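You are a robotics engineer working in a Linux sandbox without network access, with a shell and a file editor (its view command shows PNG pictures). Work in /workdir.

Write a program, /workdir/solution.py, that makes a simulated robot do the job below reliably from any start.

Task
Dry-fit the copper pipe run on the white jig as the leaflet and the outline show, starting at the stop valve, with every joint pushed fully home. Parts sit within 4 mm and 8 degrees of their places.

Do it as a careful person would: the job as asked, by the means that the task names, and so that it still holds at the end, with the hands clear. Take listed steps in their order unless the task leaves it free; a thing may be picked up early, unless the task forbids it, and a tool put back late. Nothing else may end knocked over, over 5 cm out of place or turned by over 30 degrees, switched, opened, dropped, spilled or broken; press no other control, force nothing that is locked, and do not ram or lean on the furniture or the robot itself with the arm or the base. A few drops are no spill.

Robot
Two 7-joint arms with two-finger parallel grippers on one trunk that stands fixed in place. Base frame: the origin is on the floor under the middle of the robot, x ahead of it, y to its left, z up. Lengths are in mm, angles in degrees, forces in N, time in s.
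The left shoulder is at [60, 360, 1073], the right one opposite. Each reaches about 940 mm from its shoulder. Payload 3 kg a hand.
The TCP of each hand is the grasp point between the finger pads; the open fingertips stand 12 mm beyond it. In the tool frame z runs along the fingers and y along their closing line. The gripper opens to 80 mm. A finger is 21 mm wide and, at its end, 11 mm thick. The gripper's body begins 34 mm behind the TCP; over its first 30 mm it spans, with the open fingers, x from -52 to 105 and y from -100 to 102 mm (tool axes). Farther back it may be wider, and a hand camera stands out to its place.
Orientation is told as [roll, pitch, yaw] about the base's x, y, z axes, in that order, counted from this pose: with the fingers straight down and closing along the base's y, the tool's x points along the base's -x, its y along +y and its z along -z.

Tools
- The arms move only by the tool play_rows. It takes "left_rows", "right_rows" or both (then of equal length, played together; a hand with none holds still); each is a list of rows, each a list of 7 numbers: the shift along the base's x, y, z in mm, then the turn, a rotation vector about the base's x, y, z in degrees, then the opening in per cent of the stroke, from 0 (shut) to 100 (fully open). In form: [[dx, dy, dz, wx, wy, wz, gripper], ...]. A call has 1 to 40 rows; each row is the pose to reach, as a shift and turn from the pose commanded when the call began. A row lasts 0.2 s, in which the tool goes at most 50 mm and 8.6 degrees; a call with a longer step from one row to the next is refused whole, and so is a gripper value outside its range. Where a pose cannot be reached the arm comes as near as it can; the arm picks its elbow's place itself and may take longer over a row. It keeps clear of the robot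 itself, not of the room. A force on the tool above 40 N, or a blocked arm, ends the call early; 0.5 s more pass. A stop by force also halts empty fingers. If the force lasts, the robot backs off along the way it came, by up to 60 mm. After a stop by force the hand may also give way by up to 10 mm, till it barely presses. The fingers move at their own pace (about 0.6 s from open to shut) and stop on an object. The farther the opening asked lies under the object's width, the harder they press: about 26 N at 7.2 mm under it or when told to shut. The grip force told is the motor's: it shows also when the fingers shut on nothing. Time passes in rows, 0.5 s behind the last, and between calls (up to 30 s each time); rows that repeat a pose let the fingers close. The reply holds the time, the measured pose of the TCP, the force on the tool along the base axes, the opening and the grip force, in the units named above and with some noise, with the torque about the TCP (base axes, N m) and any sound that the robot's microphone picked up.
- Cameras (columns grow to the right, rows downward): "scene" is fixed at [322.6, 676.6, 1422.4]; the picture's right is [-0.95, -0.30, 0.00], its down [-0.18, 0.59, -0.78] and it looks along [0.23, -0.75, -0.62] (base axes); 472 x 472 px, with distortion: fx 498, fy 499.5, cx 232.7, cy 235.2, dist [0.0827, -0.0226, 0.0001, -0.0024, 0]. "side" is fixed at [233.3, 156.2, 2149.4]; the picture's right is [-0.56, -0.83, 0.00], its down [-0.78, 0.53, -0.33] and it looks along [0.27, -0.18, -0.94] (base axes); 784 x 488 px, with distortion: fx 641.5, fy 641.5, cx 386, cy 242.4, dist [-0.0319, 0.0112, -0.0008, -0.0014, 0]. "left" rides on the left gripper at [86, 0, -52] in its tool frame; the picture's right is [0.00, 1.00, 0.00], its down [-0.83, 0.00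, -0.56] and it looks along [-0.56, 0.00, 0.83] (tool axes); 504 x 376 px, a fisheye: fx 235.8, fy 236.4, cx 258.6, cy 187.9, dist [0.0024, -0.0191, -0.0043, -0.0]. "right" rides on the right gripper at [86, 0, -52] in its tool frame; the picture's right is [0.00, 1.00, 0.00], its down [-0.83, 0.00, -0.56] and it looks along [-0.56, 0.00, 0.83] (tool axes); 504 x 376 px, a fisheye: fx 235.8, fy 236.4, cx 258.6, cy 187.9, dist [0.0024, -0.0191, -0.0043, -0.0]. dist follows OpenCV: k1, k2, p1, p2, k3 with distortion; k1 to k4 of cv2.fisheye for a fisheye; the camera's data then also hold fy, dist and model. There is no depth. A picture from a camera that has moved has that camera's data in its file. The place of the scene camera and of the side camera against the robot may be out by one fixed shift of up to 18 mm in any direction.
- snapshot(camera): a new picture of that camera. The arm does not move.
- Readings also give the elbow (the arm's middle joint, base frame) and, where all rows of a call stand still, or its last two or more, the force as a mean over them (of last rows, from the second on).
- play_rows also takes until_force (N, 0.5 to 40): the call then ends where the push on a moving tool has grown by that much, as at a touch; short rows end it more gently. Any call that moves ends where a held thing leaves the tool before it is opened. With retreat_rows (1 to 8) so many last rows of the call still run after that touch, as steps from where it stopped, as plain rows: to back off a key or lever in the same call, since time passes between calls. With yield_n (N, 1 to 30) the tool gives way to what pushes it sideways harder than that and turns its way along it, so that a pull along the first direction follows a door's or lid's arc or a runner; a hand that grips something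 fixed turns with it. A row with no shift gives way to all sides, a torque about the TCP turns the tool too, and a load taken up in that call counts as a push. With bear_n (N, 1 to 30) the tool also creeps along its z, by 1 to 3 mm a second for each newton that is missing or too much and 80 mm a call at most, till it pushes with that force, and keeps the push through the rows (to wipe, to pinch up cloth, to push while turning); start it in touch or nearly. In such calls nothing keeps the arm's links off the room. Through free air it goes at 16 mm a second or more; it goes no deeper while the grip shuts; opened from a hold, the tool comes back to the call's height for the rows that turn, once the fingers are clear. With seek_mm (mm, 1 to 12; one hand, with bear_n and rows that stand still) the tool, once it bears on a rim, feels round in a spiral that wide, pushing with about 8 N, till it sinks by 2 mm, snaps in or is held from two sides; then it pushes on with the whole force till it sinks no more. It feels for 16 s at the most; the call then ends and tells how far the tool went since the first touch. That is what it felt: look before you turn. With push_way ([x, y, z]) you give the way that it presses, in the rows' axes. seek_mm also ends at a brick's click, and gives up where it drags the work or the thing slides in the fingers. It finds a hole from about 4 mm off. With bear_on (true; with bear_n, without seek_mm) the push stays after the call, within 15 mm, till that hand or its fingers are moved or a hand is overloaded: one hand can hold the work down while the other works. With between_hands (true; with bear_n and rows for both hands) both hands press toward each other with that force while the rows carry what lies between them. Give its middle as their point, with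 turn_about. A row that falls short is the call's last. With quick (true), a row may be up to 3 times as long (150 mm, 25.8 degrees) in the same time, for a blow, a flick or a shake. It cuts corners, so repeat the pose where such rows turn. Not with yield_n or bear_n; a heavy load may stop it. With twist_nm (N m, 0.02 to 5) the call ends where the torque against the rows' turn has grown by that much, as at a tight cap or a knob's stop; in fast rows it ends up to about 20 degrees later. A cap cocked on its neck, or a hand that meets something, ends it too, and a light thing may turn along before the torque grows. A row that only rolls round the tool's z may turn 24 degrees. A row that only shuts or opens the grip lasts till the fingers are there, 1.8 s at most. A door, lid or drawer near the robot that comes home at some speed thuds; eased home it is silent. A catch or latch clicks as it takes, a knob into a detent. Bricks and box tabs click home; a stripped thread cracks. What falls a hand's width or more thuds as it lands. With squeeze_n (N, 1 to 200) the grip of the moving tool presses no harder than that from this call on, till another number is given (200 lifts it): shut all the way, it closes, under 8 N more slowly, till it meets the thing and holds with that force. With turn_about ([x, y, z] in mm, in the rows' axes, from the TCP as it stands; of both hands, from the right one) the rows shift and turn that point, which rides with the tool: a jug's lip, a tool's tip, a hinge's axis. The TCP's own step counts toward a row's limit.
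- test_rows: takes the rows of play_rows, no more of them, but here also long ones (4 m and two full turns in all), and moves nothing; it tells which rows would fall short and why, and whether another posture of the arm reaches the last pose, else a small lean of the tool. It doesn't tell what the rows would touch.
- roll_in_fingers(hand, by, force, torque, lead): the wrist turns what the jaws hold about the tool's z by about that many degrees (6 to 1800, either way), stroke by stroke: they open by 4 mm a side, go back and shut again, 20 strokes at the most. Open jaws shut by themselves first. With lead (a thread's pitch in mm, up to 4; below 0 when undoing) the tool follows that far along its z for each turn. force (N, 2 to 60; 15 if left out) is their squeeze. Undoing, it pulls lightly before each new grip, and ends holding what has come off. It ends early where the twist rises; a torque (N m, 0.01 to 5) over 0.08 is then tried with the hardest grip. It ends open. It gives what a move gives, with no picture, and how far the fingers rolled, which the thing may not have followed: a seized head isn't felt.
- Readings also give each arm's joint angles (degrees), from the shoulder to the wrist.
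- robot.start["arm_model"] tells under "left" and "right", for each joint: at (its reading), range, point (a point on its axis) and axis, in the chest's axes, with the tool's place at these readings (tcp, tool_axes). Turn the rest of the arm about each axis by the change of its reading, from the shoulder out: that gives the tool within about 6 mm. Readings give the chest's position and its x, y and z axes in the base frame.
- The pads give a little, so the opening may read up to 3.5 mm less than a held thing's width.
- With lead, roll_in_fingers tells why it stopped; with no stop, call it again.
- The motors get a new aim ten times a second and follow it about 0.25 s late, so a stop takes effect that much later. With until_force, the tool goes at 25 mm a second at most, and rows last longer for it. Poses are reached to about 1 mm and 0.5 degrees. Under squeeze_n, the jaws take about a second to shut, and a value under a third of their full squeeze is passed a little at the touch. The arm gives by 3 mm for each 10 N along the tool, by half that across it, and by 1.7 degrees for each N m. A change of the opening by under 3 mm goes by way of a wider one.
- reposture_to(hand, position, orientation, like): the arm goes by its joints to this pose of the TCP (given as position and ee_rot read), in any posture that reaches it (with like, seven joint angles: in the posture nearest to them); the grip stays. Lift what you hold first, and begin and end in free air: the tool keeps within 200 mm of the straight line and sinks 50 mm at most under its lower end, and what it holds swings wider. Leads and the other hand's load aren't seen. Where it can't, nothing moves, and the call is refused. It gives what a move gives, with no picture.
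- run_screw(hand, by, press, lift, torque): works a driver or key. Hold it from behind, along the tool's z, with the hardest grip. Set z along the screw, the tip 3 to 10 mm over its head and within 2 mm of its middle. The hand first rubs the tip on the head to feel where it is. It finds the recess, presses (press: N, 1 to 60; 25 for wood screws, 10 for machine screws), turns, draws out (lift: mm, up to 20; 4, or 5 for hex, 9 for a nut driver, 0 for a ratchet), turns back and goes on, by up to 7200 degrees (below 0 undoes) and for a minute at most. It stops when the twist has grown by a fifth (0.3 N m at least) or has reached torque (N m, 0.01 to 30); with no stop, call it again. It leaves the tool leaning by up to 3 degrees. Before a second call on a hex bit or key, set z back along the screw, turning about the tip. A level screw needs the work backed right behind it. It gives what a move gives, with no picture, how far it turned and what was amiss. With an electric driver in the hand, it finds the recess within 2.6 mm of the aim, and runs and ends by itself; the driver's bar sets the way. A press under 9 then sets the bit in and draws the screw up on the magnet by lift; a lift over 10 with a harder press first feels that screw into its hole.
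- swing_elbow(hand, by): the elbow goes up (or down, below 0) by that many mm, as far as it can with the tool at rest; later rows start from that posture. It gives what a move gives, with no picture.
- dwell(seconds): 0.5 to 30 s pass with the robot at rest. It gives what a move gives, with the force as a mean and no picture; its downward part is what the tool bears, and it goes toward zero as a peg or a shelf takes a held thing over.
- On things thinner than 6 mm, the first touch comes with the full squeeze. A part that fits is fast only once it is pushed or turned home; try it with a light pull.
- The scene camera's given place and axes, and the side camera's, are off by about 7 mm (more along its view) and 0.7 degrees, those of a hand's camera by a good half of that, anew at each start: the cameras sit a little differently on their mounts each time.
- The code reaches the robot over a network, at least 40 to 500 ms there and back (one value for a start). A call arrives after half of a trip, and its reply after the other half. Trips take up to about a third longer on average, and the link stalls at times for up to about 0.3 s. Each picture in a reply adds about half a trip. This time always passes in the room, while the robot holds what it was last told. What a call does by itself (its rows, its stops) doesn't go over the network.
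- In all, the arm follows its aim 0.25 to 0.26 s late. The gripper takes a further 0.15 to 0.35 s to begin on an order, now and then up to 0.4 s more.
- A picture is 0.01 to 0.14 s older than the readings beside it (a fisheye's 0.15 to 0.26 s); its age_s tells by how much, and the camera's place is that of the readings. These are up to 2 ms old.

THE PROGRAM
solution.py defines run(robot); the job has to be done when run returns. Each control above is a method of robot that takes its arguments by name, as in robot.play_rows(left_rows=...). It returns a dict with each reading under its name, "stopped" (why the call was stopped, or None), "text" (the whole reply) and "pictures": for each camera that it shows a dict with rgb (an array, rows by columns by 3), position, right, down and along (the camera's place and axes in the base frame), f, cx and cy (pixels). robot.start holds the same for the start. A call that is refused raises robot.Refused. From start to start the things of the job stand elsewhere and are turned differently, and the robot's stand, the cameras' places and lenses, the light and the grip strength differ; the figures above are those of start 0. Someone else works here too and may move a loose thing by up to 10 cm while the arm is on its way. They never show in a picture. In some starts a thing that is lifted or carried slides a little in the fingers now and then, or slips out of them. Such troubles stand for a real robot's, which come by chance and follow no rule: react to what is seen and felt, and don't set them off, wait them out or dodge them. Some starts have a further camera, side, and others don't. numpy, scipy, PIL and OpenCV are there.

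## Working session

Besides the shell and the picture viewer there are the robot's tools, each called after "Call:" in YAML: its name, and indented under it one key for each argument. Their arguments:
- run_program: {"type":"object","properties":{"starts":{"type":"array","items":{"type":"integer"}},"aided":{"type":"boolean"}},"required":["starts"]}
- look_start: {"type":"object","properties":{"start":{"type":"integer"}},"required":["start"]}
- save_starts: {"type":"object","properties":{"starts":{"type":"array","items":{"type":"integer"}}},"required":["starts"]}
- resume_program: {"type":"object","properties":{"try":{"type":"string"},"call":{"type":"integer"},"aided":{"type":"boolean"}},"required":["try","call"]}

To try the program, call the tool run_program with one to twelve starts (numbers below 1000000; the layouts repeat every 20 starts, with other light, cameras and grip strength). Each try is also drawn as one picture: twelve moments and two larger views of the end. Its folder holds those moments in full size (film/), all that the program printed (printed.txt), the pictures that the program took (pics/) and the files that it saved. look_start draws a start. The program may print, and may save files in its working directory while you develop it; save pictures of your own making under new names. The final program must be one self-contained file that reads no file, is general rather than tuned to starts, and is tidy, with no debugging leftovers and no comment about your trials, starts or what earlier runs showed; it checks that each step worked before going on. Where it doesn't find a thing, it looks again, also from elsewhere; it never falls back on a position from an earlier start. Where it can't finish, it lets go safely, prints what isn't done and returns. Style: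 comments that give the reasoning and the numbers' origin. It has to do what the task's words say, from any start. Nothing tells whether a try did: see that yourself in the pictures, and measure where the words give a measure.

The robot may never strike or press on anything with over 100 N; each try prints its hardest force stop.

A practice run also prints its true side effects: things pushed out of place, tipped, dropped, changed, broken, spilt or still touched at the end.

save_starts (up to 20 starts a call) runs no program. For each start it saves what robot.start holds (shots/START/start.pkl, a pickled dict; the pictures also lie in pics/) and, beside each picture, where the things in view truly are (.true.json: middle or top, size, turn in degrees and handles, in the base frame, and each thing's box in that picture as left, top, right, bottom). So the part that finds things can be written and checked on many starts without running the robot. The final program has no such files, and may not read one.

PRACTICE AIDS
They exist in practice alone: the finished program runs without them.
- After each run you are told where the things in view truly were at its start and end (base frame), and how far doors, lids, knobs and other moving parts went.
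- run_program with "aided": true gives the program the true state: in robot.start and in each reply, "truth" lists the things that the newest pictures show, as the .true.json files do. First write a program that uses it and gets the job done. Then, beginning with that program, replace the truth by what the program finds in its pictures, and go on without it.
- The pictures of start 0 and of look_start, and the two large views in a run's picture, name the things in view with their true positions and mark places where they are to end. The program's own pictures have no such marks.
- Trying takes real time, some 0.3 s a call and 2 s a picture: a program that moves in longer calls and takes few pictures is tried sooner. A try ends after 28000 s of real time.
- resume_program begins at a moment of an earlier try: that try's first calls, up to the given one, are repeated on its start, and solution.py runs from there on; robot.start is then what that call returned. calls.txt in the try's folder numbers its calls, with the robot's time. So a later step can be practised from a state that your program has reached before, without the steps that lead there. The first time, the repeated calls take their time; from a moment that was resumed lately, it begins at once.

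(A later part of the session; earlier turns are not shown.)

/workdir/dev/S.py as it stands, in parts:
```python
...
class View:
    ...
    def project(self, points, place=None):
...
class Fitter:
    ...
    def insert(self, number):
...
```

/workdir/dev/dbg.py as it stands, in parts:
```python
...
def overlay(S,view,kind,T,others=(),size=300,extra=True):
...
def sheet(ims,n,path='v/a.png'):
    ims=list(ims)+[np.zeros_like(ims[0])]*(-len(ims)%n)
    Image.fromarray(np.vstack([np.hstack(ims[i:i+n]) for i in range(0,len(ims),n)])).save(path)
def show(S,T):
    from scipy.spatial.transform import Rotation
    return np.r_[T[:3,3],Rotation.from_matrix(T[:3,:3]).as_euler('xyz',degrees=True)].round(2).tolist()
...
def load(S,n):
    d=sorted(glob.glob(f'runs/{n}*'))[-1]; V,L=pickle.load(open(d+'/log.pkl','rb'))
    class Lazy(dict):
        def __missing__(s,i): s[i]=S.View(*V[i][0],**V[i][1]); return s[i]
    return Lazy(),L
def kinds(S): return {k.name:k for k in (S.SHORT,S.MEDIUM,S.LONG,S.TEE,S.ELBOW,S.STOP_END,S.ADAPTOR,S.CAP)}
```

View /workdir/v/a.png

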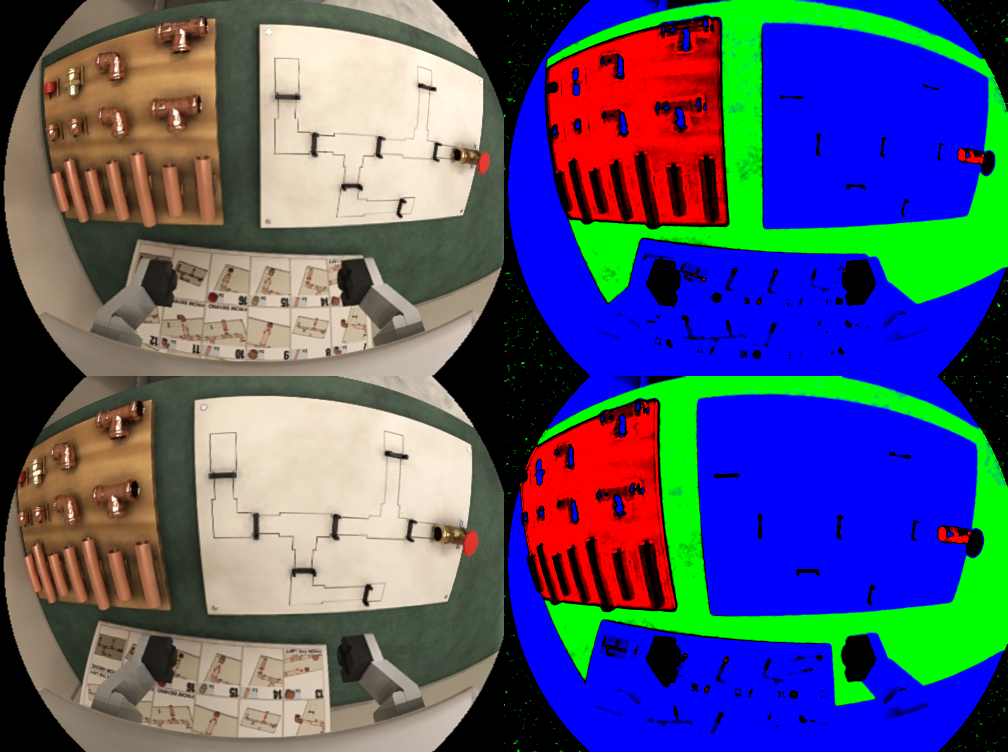

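```bash
cd /workdir; python - <<'E'
import sys;sys.path.insert(0,'dev')
import S; from dbg import *
V,L=load(S,'014_start4'); K=kinds(S); ims=[]
for i in (54,166,175,267,294):
    e=L[i]; v=V[e['views'][0]]; ims.append(overlay(S,v,K[e['kind']],e['start'],[],size=300))
    print(i,e['t'],show(S,e['pivot']@S.DOWNWARD))
sheet(ims,5)
v=V[L[294]['views'][0]]; c=v.project(L[294]['start'][:3,3]).astype(int)
for dy in range(-40,45,8): p=v.rgb[c[1]+dy,c[0]]; r,g,b=np.log(p+6); print(dy,p.round(),round(r-g-.45*(g-b),2),end=' | ')
E
```

```text
54 622.7 [418.6, -134.5, 815.3, 0.2, 0.9, -179.0]
166 1156.7 [604.5, 23.2, 815.7, 0.1, 0.1, -179.7]
175 1219.0 [604.0, 22.4, 816.3, 0.3, 0.4, -179.4]
267 2036.1 [384.4, -114.1, 815.8, -0.1, 0.6, -179.0]
294 2204.5 [355.6, -149.2, 814.6, 0.2, 0.6, 1.3]
-40 [49. 53. 46.] -0.12 | -32 [72. 18. 13.] 1.08 | -24 [76. 13. 10.] 1.38 | -16 [77. 13. 10.] 1.39 | -8 [77. 13. 10.] 1.39 | 0 [78. 15. 12.] 1.32 | 8 [66. 13. 10.] 1.25 | 16 [62. 13. 10.] 1.19 | 24 [60. 30. 28.] 0.59 | 32 [73. 48. 45.] 0.35 | 40 [59. 47. 41.] 0.16 | 
```

View /workdir/v/a.png

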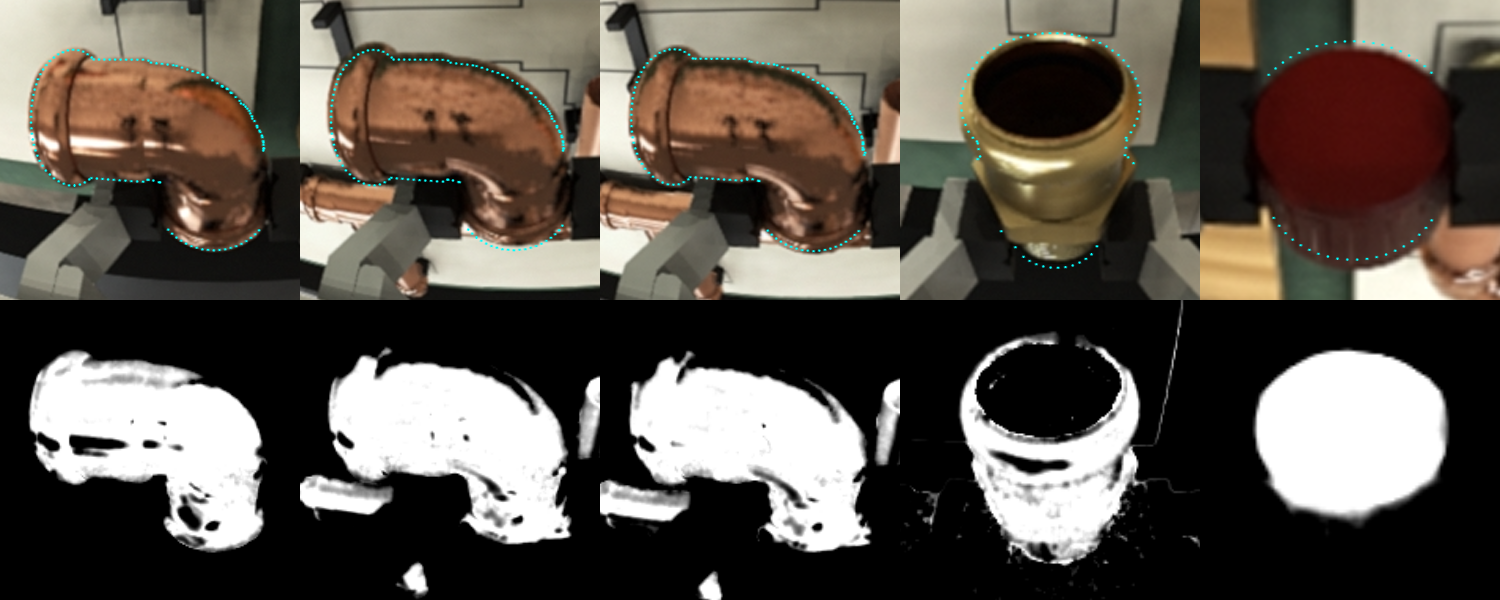

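```bash
cd /workdir && cat mk.sh ed.py && wc -l src/* && cat src/a_head.py src/b_parts.py
```

```text
#!/bin/bash
# mk.sh [debug dict | final]
cd /workdir; cat src/[a-y]_*.py > dev/S.py
if [ "$1" = final ]; then cp dev/S.py solution.py; else (cat dev/S.py; echo; echo "DEBUG = dict(${1:-})"; cat src/z_dbg.py ${2:-}) > solution.py; fi
python -c "import solution"
def rep(f,a,b,n=1):
    p='src/'+[x for x in __import__('os').listdir('src') if x.startswith(f)][0]; s=open(p).read()
    assert s.count(a)>=1,('missing',a[:60]); assert n==0 or s.count(a)==n,('many',a[:60],s.count(a))
    open(p,'w').write(s.replace(a,b))
def between(f,a,b,new):
    p='src/'+[x for x in __import__('os').listdir('src') if x.startswith(f)][0]; s=open(p).read()
    i=s.index(a); j=s.index(b,i); open(p,'w').write(s[:i]+new+s[j:])
   92 src/a_head.py
  107 src/b_parts.py
  265 src/c_see.py
  120 src/d_jig.py
  147 src/e_arm.py
  105 src/f_site.py
   68 src/g_plan.py
  611 src/h_job.py
   56 src/z_dbg.py
 1571 total
"""Dry-fit the copper pipe run on the white jig, joint by joint from the stop valve.

Units are mm, degrees and N. A pose is a 4 x 4 matrix, in the base frame unless
said otherwise.
"""
import itertools
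from collections import Counter, namedtuple

import cv2
import numpy as np
from numpy.linalg import inv, norm
from scipy.optimize import least_squares
from scipy.spatial import cKDTree
from scipy.spatial.transform import Rotation


class Trouble(Exception):
    """A step went wrong in a way that a fresh look and another try may cure."""


class Lost(Exception):
    """A part is nowhere to be seen."""


# ------------------------------------------------------------------ geometry

def pose(xyz=(0, 0, 0), turn=(0, 0, 0)):
    """Pose from a position and a rotation vector."""
    T = np.eye(4)
    T[:3, :3] = cv2.Rodrigues(np.radians(np.array(turn, float)))[0]
    T[:3, 3] = xyz
    return T


def level(x, y, z, yaw=0):
    return pose((x, y, z), (0, 0, yaw))


def shifted(T, by):
    return pose(by) @ T


def carry(T, points):
    return np.asarray(points, float) @ T[:3, :3].T + T[:3, 3]


def turn_between(A, B):
    """Rotation vector that takes the axes of A to those of B."""
    return Rotation.from_matrix(B[:3, :3] @ A[:3, :3].T).as_rotvec(degrees=True)


def heading(v):
    return np.degrees(np.arctan2(v[1], v[0]))


def wrap(angle):
    return (angle + 180) % 360 - 180


def unit(v):
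    return v / (norm(v, axis=-1, keepdims=True) + 1e-12)


def box(low, high):
    return np.array(list(itertools.product(*zip(low, high))), float)


def lathe(profile, sides=36):
    """Vertices of a solid turned about x, from (x, radius) pairs."""
    a = np.arange(sides) * 2 * np.pi / sides
    return np.vstack([np.c_[np.full(sides, x), r * np.cos(a), r * np.sin(a)] for x, r in profile])


def skin(piece):
    """Points about 4 mm apart on the lines that join the first and last ring of a piece."""
    first, last = piece[piece[:, 0] == piece[0, 0]], piece[piece[:, 0] == piece[-1, 0]]
    count = int(abs(last[0, 0] - first[0, 0]) / 4) + 2
    return np.linspace(first, last, count).reshape(-1, 3)


UP = np.array([0., 0, 1])
DOWNWARD = pose(turn=(0, 180, 0))   # the tool's axes with the fingers straight down


def tool_pose(xyz, yaw=0, pitch=0, roll=0):
    return level(*xyz, yaw) @ pose(turn=(0, pitch, 0)) @ pose(turn=(roll, 0, 0)) @ DOWNWARD


def tool_yaw(T):
    return wrap(heading(T[:3, 1]) - 90)


# ------------------------------------------------------------------ the parts and the jig
# All sizes here were measured in close pictures of the kit and of the printed outline.

AXIS = 14.5         # the run's axis over the jig: the fittings rest on their 29 mm beads
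DEPTH = 19.7        # a pipe goes this far into a socket
QUARTER = level(0, 0, 0, 90)


def socket(mouth, radius=12.5):
    """The bead and the sleeve of a socket that opens toward +x at x = mouth."""
    bead = [(0, 12.5), (.6, 13.1), (2, 14), (3.2, 14.4), (4.2, 14.5), (5.2, 14.35), (6.4, 13.7),
            (7.7, radius)]
    return [lathe([(mouth - d, r) for d, r in bead]),
            lathe([(mouth - 7.7, radius), (mouth - 20, radius)])]


def bend():
    """The knee of an elbow, in slices, between sockets along +x and +y."""
    ring = lathe([(0, 12)]) - (0, 13, 0)
    rings = [carry(level(13, 13, 0, -a), ring) for a in np.linspace(0, 90, 7)]
    return [np.vstack(pair) for pair in zip(rings, rings[1:])]


# A way to grip a part: the point between the pads (part frame), the heading of the
# closing line, the width there, and how much less it is liked than the best one.
# A grip that covers a mouth can only serve to move the part.
Grip = namedtuple("Grip", "x y across width cost covers", defaults=(0, False))


class Kind:
    """One sort of part: convex pieces in its own frame, which lies level when z is up.

    nose is the distance from the origin to the end that meets the joint, rest the
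    height of the axis over what the part lies on.
    """

    def __init__(self, name, colour, pieces, nose, rest, grips, depth=DEPTH):
        self.name, self.colour, self.pieces = name, colour, pieces
        self.nose, self.rest, self.grips, self.depth = nose, rest, grips, depth
        self.is_pipe = name.endswith("pipe")
        self.is_round = name not in ("tee", "elbow")
        cloud = np.vstack([skin(p) for p in pieces] if self.is_pipe else pieces)
        self.cloud = cloud[np.unique(np.round(cloud / 2.5), axis=0, return_index=True)[1]]
        self.middle = (cloud.min(0) + cloud.max(0)) / 2


def pipe(name, length):
    # Held 9 mm from its free end, the fingers pass behind the saddle all the way home.
    half = length / 2
    grips = [Grip(s * (half - 9), 0, 90, 22, 1) for s in (1, -1)]
    if length > 110:    # only a long pipe leaves room between the saddle and the socket
        grips += [Grip(s * 27, 0, 90, 22) for s in (1, -1)]
    if length < 78:     # only a short one fits between the fingers end to end
        grips.append(Grip(0, 0, 0, length, 3, True))
    return Kind(name + " pipe", "copper", [lathe([(-half, 11), (half, 11)])], half, 11, grips)


def turned(pieces, yaw):
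    return [carry(level(0, 0, 0, yaw), p) for p in pieces]


SHORT, MEDIUM, LONG = pipe("short", 76), pipe("medium", 96), pipe("long", 116)
TEE = Kind("tee", "copper",
           socket(33) + turned(socket(33), 90) + turned(socket(33), 180)
           + [lathe([(-13, 12), (13, 12)])] + turned([lathe([(0, 12), (13, 12)])], 90),
           33, AXIS, [Grip(0, 29, 0, 29), Grip(29, 0, 90, 29, 1), Grip(-29, 0, 90, 29, 1)])
ELBOW = Kind("elbow", "copper", socket(33) + turned(socket(33), 90) + bend(),
             33, AXIS, [Grip(0, 29, 0, 29), Grip(29, 0, 90, 29)])
STOP_END = Kind("stop end", "copper",
                socket(12.5) + [lathe([(-7.5, 12.5), (-10, 12.2), (-11.7, 11), (-12.5, 9)])],
                12.5, AXIS, [Grip(-7, 0, 90, 25), Grip(0, 0, 0, 25, 3, True)])
ADAPTOR = Kind("adaptor", "brass",
               socket(21.5, 13) + [lathe([(0, 15.5), (-7.5, 15.5)], 6),
                                   lathe([(-7.5, 10.4), (-21.5, 10.4)])],
               21.5, AXIS, [Grip(-19.5, 0, 90, 21), Grip(0, 0, 0, 43, 3, True)])
CAP = Kind("thread cap", "red", [lathe([(9, 13), (-8, 13), (-9, 12)])],
           9, 13, [Grip(-2.5, 0, 90, 26), Grip(0, 0, 0, 18, 3, True)], depth=14)

# The jig frame has its origin on the jig's top under the first tee, y toward the valve.
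# The leaflet's steps: the part, its place (x, y, yaw), the heading in which it is pushed
# home, and the step whose part it joins (step 1 is the valve, which is fixed to the jig).
Step = namedtuple("Step", "kind x y yaw push joins")
STEPS = {
    2: Step(MEDIUM, 0, 61.3, 90, 90, 1),
    3: Step(TEE, 0, 0, 90, 90, 2),
    4: Step(MEDIUM, 0, -61.3, 90, 90, 3),
    5: Step(TEE, 0, -122.6, -90, 90, 4),
    6: Step(SHORT, 0, -173.9, 90, 90, 5),
    7: Step(ELBOW, 0, -225.2, 90, 90, 6),
    8: Step(LONG, -71.3, 0, 0, 0, 3),
    9: Step(STOP_END, -122.1, 0, 0, 0, 8),
    10: Step(SHORT, 51.3, -122.6, 180, 180, 5),
    11: Step(ELBOW, 102.6, -122.6, 90, 180, 10),
    12: Step(LONG, 102.6, -51.3, -90, -90, 11),
    13: Step(STOP_END, 102.6, -.5, -90, -90, 12),
    14: Step(SHORT, -51.3, -225.2, 0, 0, 7),
    15: Step(ADAPTOR, -91.1, -225.2, 0, 0, 14),
    16: Step(CAP, -107.6, -225.2, 0, 0, 15),
}
SADDLES = [(0, 39, 90), (0, -84, 90), (0, -187, 90), (-104, 0, 0), (64, -122.6, 0),
           (102.6, -19, 90), (-64, -225.2, 0)]      # x, y and the heading of the pipe in it
PLATE = ((-167, -264), (136, 186))
VALVE = [box((-17, 90, 0), (17, 180, 32)), box((-22, 122, 0), (22, 168, 72))]  # body, wheel
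TABLE_TO_JIG = 12   # the jig's thickness
TABLE_TO_KIT = 14   # the kit board's
```

```bash
cd /workdir && cat src/c_see.py src/d_jig.py
```

```text
# ------------------------------------------------------------------ pictures

class View:
    """One picture with its camera. mount corrects the place that the camera reports."""

    def __init__(self, data, mount=np.eye(4), white=(1, 1, 1), hand=()):
        u, _, vt = np.linalg.svd(np.array([data["right"], data["down"], data["along"]]).T)
        self.reported = pose(data["position"])
        self.reported[:3, :3] = u @ vt
        self.place = self.reported @ mount
        self.data, self.hand = data, list(hand)
        self.rgb = (data["rgb"] / np.asarray(white)).astype(np.float32)
        self.maps = {}

    def project(self, points, place=None):
        q = carry(inv(self.place if place is None else place), points)
        x, y, z = q[..., 0], q[..., 1], q[..., 2]
        k = self.data["dist"]
        if self.data["model"] == "fisheye":
            r = np.hypot(x, y) + 1e-9
            t = np.arctan2(r * 1.0042, z)   # calibration finds the lenses 0.42 % longer than told
            s = t * np.polyval([*k[::-1], 1], np.minimum(t * t, 1.7)) / r
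            x, y = x * s, y * s
        else:
            a, b = x / np.maximum(z, 1), y / np.maximum(z, 1)
            r2 = np.minimum(a * a + b * b, 1)
            s = np.polyval([k[4], k[1], k[0], 1], r2)
            x = a * s + 2 * k[2] * a * b + k[3] * (r2 + 2 * a * a)
            y = b * s + 2 * k[3] * a * b + k[2] * (r2 + 2 * b * b)
        return np.stack([self.data["f"] * x + self.data["cx"],
                         self.data["fy"] * y + self.data["cy"]], -1)

    def within(self, uv, margin=5):
        """Which pixels lie in the picture, and in the 245 px circle of a fisheye."""
        rows, cols = self.rgb.shape[:2]
        ok = ((uv > margin) & (uv < (cols - margin, rows - margin))).all(-1)
        if self.data["model"] == "fisheye":
            ok &= norm(uv - (self.data["cx"], self.data["cy"]), axis=-1) < 245 - margin
        return ok

    def plan(self, image, frame, half, step=1, hidden=()):
        """The image laid on the xy plane of frame (x down the rows), and what of it is seen."""
        x, y = (np.arange(-h, h + 1, step) for h in np.broadcast_to(half, 2))
        grid = carry(frame, np.stack(np.meshgrid(x, y, 0, indexing="ij"), -1)[:, :, 0])
        uv = self.project(grid).astype(np.float32)
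        free = self.within(np.moveaxis(np.indices(self.rgb.shape[:2])[::-1], 0, -1)).astype(np.uint8)
        for piece in [*self.hand, *hidden]:
            # a fisheye bends straight edges, so the piece is drawn through points along them
            local = carry(inv(self.place), piece)
            if local[:, 2].max() > 20:
                rim = piece[cv2.convexHull(np.float32(local[:, :2] / np.maximum(local[:, 2:], 1)),
                                           returnPoints=False)[:, 0]]
                rim = np.linspace(rim, np.roll(rim, -1, 0), 9, axis=1).reshape(-1, 3)
                cv2.fillPoly(free, [np.int32(self.project(rim))], 0)
        free = cv2.erode(free, np.ones((5, 5)))
        return (cv2.remap(image, uv, None, cv2.INTER_LINEAR),
                cv2.remap(free, uv, None, cv2.INTER_NEAREST) > 0)

    def share(self, colour):
        """Per pixel, from 0 to 1, how much it looks like that material.

        Log colour ratios don't change with shade. With the jig as white, the hue below is
        about 0.35 on copper, 0.08 on the wood and 0 on the jig; brass is yellower than wood.
        Nearly black pixels (saddles, finger pads) have no hue to speak of.
        """
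        if colour not in self.maps:
            r, g, b = np.log(cv2.GaussianBlur(self.rgb, (0, 0), .6) + 6).transpose(2, 0, 1)
            red, yellow = r - g, g - b
            hue = red - .45 * yellow

            def ramp(value, none, full):
                return np.clip((value - none) / (full - none), 0, 1)

            self.maps[colour] = {
                "copper": lambda: ramp(hue, .12, .24) * ramp(hue, 1.1, .8) * ramp(r, 3.6, 4),
                "red": lambda: ramp(hue, .5, .9) * ramp(r, 3.6, 4),
                "brass": lambda: ramp(yellow - 1.15 * red, .08, .22) * ramp(red, -.08, 0),
                "warm": lambda: ramp(red + .5 * yellow, .12, .26),
                "wood": lambda: ramp(red, .1, .2) * ramp(yellow, .2, .35),
                "felt": lambda: ramp(red, -.08, -.2),
                "paper": lambda: ramp(np.hypot(red, yellow), .22, .12) * ramp(g, 4.1, 4.4),
            }[colour]()
        return self.maps[colour]


def sample(image, uv):
    return cv2.remap(image, uv.astype(np.float32), None, cv2.INTER_CUBIC,
                     borderMode=cv2.BORDER_REPLICATE)


def peak(curves, index):
    """Fractional position of the top of each row near index, by a parabola."""
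    index = np.clip(index, 1, curves.shape[1] - 2)
    a, b, c = (curves[np.arange(len(index)), index + k] for k in (-1, 0, 1))
    return index + np.clip(.5 * (c - a) / np.maximum(2 * b - a - c, 1e-6), -1, 1)


def outline(view, pieces, others):
    """Points on the visible silhouette of convex pieces, with their normals in the picture.

    Hulls are taken in a pinhole view aimed at the pieces. Stretches that overlap one of
    the others are left out: they are hidden, or stand against a misleading ground.
    """
    eye = view.place[:3, 3]
    ahead = np.vstack(pieces).mean(0) - eye
    distance, ahead = norm(ahead), unit(ahead)
    across = unit(np.cross(view.place[:3, 1], ahead))
    axes = np.array([across, np.cross(ahead, across), ahead]).T

    def flatten(points):    # in mm at the distance of the pieces
        q = (points - eye) @ axes
        return q[:, :2] / np.maximum(q[:, 2:], 5) * distance

    def hull(piece):
        flat = flatten(piece)
        order = cv2.convexHull(flat.astype(np.float32), returnPoints=False)[:, 0]
        edges = np.roll(flat[order], -1, 0) - flat[order]
        return piece[order], flat[order], unit(edges[:, ::-1] * (1, -1)), norm(edges, axis=1)

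    def outside(flat, corners, normals):
        return (flat @ normals.T - (corners * normals).sum(1)).max(1)

    hulls = [hull(p) for p in pieces]
    points, outward = [], []
    for corners, _, normals, lengths in hulls:
        ends = np.cumsum(lengths)
        at = np.arange(.5, ends[-1], 1.3)
        edge = np.searchsorted(ends, at)
        back = ((ends[edge] - at) / lengths[edge])[:, None]
        points.append(corners[edge] * back + np.roll(corners, -1, 0)[edge] * (1 - back))
        outward.append(normals[edge] @ axes[:, :2].T)
    points, outward = np.vstack(points), np.vstack(outward)
    keep = np.ones(len(points), bool)
    beside = flatten(points + .7 * outward)
    for _, corners, normals, _ in hulls:
        keep &= outside(beside, corners, normals) > .3
    depth = (points - eye) @ ahead
    for piece, is_hand in [(p, False) for p in others] + [(p, True) for p in view.hand]:
        along = (piece - eye) @ ahead
        if along.max() > 10:
            apart = outside(beside, *hull(piece)[1:3])
            keep &= (apart > .5) | (depth < along.min()) if is_hand else apart > 1.5
    points, outward = points[keep], outward[keep]
    uv = view.project(points)
    along = unit(view.project(points + .2 * np.cross(outward, unit(points - eye))) - uv)
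    normals = along[:, ::-1] * (1, -1)
    normals *= np.sign(((view.project(points + .2 * outward) - uv) * normals).sum(1))[:, None]
    seen = view.within(uv)
    return points[seen], uv[seen], normals[seen]


def find_edges(view, colour, uv, normals, reach):
    """Along each normal, within reach px: where the material ends, and how clearly.

    The colour says which edge is the part's, the brightness step says just where it is.
    Metal mirrors its surroundings at the very edge, so the colour is read up to 5 px inside;
    the edge itself need only be warm, which the jig's printed line is not.
    """
    s = np.arange(-reach - 5, reach + 3.1, .5)
    line = uv[:, None] + normals[:, None] * s[:, None]
    side = normals[:, None, ::-1] * (.8, -.8)
    share, warm, rgb = (sum(sample(image, line + k * side) for k in (-1, 0, 1)) / 3
                        for image in (view.share(colour), view.share("warm"), np.sqrt(view.rgb)))

    def at(values, k):      # k half pixels outward of each place that the edge may have
        return values[:, 10 + k:len(s) - 6 + k]

    inside = np.max([at(share, -k) + at(share, -k - 2) for k in (2, 5, 8)], 0) / 2
    inside *= np.min([at(warm, -k) for k in (2, 4, 6)], 0)
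    drop = inside - np.mean([at(share, k) for k in range(2, 7)], 0)
    merit = np.maximum(drop, 0) * (norm(at(rgb, 1) - at(rgb, -1), axis=2) + .3)
    best = merit.argmax(1)
    return s[10] + .5 * peak(merit, best), np.clip(drop[np.arange(len(uv)), best], 0, 1)


def fit(kind, start, views, others, pivot, spread, reach=6):
    """Fit a part's silhouette to the views. Returns its pose and a quality from 0 to 1.

    The part may move from start about the frame pivot, by about spread (3 shifts, 3 turns).
    A seventh unknown widens the silhouette, because blur shifts every edge the same way.
    reach is how far, in mm, the first search for edges goes.
    """
    spread = np.r_[spread, .3] + 1e-4
    x = np.zeros(7)

    def placed(x):
        return pivot @ pose(x[:3], x[3:6]) @ inv(pivot) @ start

    for mm in (reach, reach * .7, reach * .4, 1.5, 1, 1):
        T, found = placed(x), []
        for view in views:
            points, uv, normals = outline(view, [carry(T, p) for p in kind.pieces], others)
            if len(points):
                px = np.ceil(max(2, mm * view.data["f"] / norm(T[:3, 3] - view.place[:3, 3])))
                offset, clear = find_edges(view, kind.colour, uv, normals, px)
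                found.append((view, carry(inv(T), points), uv + normals * offset[:, None],
                              normals, clear, np.full(len(uv), px)))
        if sum(len(f[1]) for f in found) < 15:
            return start, 0
        clear, px = (np.concatenate([f[k] for f in found]) for k in (4, 5))

        def misfit(x):
            return x[6] + np.concatenate([((view.project(carry(placed(x), points)) - edge) * n).sum(1)
                                          for view, points, edge, n, *_ in found])

        r = misfit(x)
        J = np.array([(misfit(x + d) - r) / .01 for d in .01 * np.eye(7)]).T
        step = np.zeros(7)
        for _ in range(5):
            # Cauchy weights; an edge point counts as good to 1 px, since neighbours err alike
            w = clear / (1 + ((r + J @ step) / (px * .3)) ** 2) / (px / 2)
            step = -np.linalg.solve(J.T @ (J * w[:, None]) + np.diag(spread ** -2),
                                    J.T @ (w * r) + x / spread ** 2)
        x += step
    return placed(x), np.mean(np.minimum(clear / .35, 1) * (abs(r + J @ step) < 1.2))


def lying(kind, doubt):
    """The spread of a fit for a part on the ground; only an elbow tips over by itself."""
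    tip = 12 if kind is ELBOW else 2 * doubt
    return 10, 10, doubt, 0 if kind.is_round else tip, tip, 20


def candidates(view, kind, frame, half, hidden, count):
    """The best places (x, y, yaw in frame) for a part lying level, by its shape from above."""
    step = 1.5
    share, seen = view.plan(view.share(kind.colour), frame, half, step, hidden)
    share = cv2.morphologyEx(share * seen, cv2.MORPH_CLOSE, np.ones((7, 7)))    # over highlights
    size = int((norm(kind.cloud, axis=1).max() + 10) / step)
    yaws = range(0, 180 if kind.is_round else 360, 6 if kind.is_pipe else 15)
    scores = []
    for yaw in yaws:
        shape = np.zeros((2 * size + 1,) * 2, np.float32)
        for piece in turned(kind.pieces, yaw):
            cv2.fillConvexPoly(shape, cv2.convexHull(np.int32(piece[:, 1::-1] / step + size + .5)), 1)
        ring = cv2.dilate(shape, np.ones((11, 11))) - cv2.dilate(shape, np.ones((5, 5)))
        scores.append(cv2.filter2D(share, -1, shape / shape.sum() - ring / ring.sum(),
                                   borderType=cv2.BORDER_CONSTANT))
    best, which, found = np.max(scores, 0), np.argmax(scores, 0), []
    while len(found) < count and best.max() > .45:
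        row, col = np.unravel_index(best.argmax(), best.shape)
        found.append((*(np.array([row, col]) * step - half), yaws[which[row, col]]))
        cv2.circle(best, (int(col), int(row)), int(max(25, kind.nose * .7) / step), 0, -1)
    return found


def filling(view, kind, T):
    """The share of the part's picture that has its colour; highlights count half."""
    uv = view.project(carry(T, kind.cloud))
    uv = uv[view.within(uv)]
    return sample(view.share(kind.colour), uv[None]).mean() if len(uv) else 0


def mouth_darkness(views, kind, T):
    """How much darker the +x end of a round part looks than its -x end: a mouth is a hole."""
    shade = []
    for sign in (1, -1):
        view = max(views, key=lambda v: sign * unit(v.place[:3, 3] - T[:3, 3]) @ T[:3, 0])
        disc = carry(T, lathe([(sign * kind.nose, r) for r in (2, 5, 8)], 12))
        body = carry(T, kind.cloud)
        end, whole = (np.median(sample(view.rgb[..., 0], view.project(p)[None])) for p in (disc, body))
        shade.append(np.log((end + 5) / (whole + 5)))
    return shade[1] - shade[0]


# ------------------------------------------------------------------ the jig and the cameras

# Corners of the printed outline, in the jig frame.
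OUTLINE = np.array([
    (11.8, 85), (11.8, 34), (15.8, 34), (15.8, -34), (11.8, -34), (11.8, -89), (15.8, -89),
    (15.8, -106.8), (34, -106.8), (34, -110.8), (69, -110.8), (69, -106.8), (86.8, -106.8),
    (86.8, -89), (90.8, -89), (90.8, -14), (86.8, -14), (86.8, 12.7), (118.4, 12.7), (118.4, -14),
    (114.4, -14), (114.4, -89), (118.4, -89), (118.4, -138.4), (69, -138.4), (69, -134.4),
    (34, -134.4), (34, -138.4), (15.8, -138.4), (15.8, -157), (11.8, -157), (11.8, -192),
    (15.8, -192), (15.8, -241), (-34, -241), (-34, -237), (-69, -237), (-69, -241), (-116.3, -241),
    (-116.3, -209.4), (-69, -209.4), (-69, -213.4), (-34, -213.4), (-34, -209.4), (-15.8, -209.4),
    (-15.8, -192), (-11.8, -192), (-11.8, -157), (-15.8, -157), (-15.8, -89), (-11.8, -89),
    (-11.8, -34), (-15.8, -34), (-15.8, -15.8), (-34, -15.8), (-34, -11.8), (-109, -11.8),
    (-109, -15.8), (-135.3, -15.8), (-135.3, 15.8), (-109, 15.8), (-109, 11.8), (-34, 11.8),
    (-34, 15.8), (-15.8, 15.8), (-15.8, 34), (-11.8, 34), (-11.8, 85)])


def outline_marks():
    """Points on the outline's straight stretches, clear of the saddles, and its direction there."""
    marks = [(*(a + unit(b - a) * s), 0, *unit(b - a), 0) for a, b in zip(OUTLINE, OUTLINE[1:])
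             for s in np.arange(3, norm(b - a) - 2.9, 2.5)]
    marks = np.array([m for m in marks if min(np.hypot(m[0] - x, m[1] - y) for x, y, _ in SADDLES) > 22])
    return marks[:, :3], marks[:, 3:]


def find_jig(view, height):
    """The jig's rough pose from the pattern of its seven black saddles, and the match's score."""
    step, half, middle = 2, 520, (620, 0, height + 4)   # all of the table that the arms reach
    grey, seen = view.plan(view.rgb.min(2), pose(middle), half, step)
    closed = cv2.morphologyEx(grey, cv2.MORPH_CLOSE, np.ones((13, 13)))
    dark = (closed - grey) / (closed + 20) * (seen & (closed > .6 * np.percentile(closed[seen], 90)))
    best, size = (0, None), 130
    for yaw in range(-20, 21, 2):
        pattern = np.zeros((2 * size + 1,) * 2, np.float32)
        for x, y, along in SADDLES:
            corners = carry(level(0, 0, 0, yaw) @ level(x, y, 0, along), box((-3, -15, 0), (3, 15, 0)))
            cv2.fillConvexPoly(pattern, cv2.convexHull(np.int32(corners[:, 1::-1] / step + size + .5)), 1)
        match = cv2.matchTemplate(np.float32(dark), cv2.GaussianBlur(pattern, (0, 0), 1),
                                  cv2.TM_CCOEFF_NORMED)
        _, score, _, (col, row) = cv2.minMaxLoc(match)
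        if score > best[0]:
            x, y = (np.array([row, col]) + size) * step - half + middle[:2]
            best = score, level(x, y, height, yaw)
    return best


def find_lines(view, place, marks, ways, reach):
    """Where a thin dark line on white crosses the normal at each mark, within reach px."""
    uv = view.project(marks, place)
    along = unit(view.project(marks + .5 * ways, place) - uv)
    normals = along[:, ::-1] * (1, -1)
    s = np.arange(-reach - 3, reach + 3.1, .25)
    line = uv[:, None] + normals[:, None] * s[:, None]
    grey = sum(sample(view.rgb.mean(2), line + k * along[:, None]) for k in (-1, 0, 1)) / 3
    left, middle, right = grey[:, :-24], grey[:, 12:-12], grey[:, 24:]
    low, high = np.minimum(left, right), np.maximum(left, right) + 1
    depth = (low - middle) / high
    best, rows = depth.argmax(1), np.arange(len(uv))
    ok = view.within(uv, 8) & ((depth > .08) & (low > .8 * high) & (low > 60))[rows, best]
    # the dip against the mean of both sides isn't pulled by a slope in the light
    dip = ((grey[:, 4:-20] + grey[:, 20:-4]) / 2 - middle) / high
    best = np.where(abs(np.arange(dip.shape[1]) - best[:, None]) <= 3, dip, -1).argmax(1)
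    found = uv + normals * (s[12] + .25 * peak(dip, best))[:, None]
    return ok, found[ok], normals[ok]


def locate(view, jig):
    """The camera's pose in the jig frame by the outline alone, with its covariance.

    None if the outline isn't seen well.
    """
    marks, ways = outline_marks()
    guess, x = inv(jig) @ view.place, np.zeros(6)
    spread = np.array([6, 6, 6, 1, 1, 1])
    for reach in (14, 10, 6, 4, 2, 1.5):
        ok, uv, normals = find_lines(view, guess @ pose(x[:3], x[3:]), marks, ways, reach)

        def misfit(x):
            return ((view.project(marks[ok], guess @ pose(x[:3], x[3:])) - uv) * normals).sum(1)

        solved = least_squares(lambda x: np.r_[misfit(x), .5 * x / spread], x, loss="cauchy",
                               f_scale=max(.3, reach / 5), max_nfev=10)
        x = solved.x
    # Lines of both directions must agree, or the fit has only slid along one of them.
    if min(abs(ways[ok][abs(misfit(x)) < .6]).sum(0)[:2]) > 40:
        return guess @ pose(x[:3], x[3:]), .5 ** 2 * inv(solved.jac.T @ solved.jac)


def calibrate(jig, shots):
    """The jig's pose and both cameras' mounts that best explain all the shots.

    A shot is the camera's number, its reported pose and what locate found. Reported poses
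    scatter by about 0.15 mm and 0.05 degrees, the mounts by 4 mm and 0.5 degrees.
    """
    spread = np.r_[30, 30, 30, 5, np.tile([4, 4, 4, .5, .5, .5], 2)]
    scatter = np.diag(np.repeat([.15, .05], 3) ** 2)
    weights = [inv(np.linalg.cholesky(doubt + scatter)) for *_, doubt in shots]

    def unpack(x):
        return jig @ level(*x[:4]), [pose(m[:3], m[3:]) for m in x[4:].reshape(2, 6)]

    def misfit(x):
        frame, mounts = unpack(x)
        errors = [inv(frame @ seen) @ reported @ mounts[k] for k, reported, seen, _ in shots]
        return np.concatenate([W @ np.r_[E[:3, 3], turn_between(np.eye(4), E)]
                               for W, E in zip(weights, errors)] + [x / spread])

    x = least_squares(misfit, np.zeros(16)).x
    return unpack(least_squares(misfit, x, loss="soft_l1", f_scale=2).x)


def straight_edge(where, position):
    """Offset and slope of the line through most of the points (where, position)."""
    slopes = np.arange(-.15, .151, .005)
    rest = position - slopes[:, None] * where
    middles = np.median(rest, 1)
    best = np.minimum(abs(rest - middles[:, None]), 6).sum(1).argmin()
    return middles[best], slopes[best]
```

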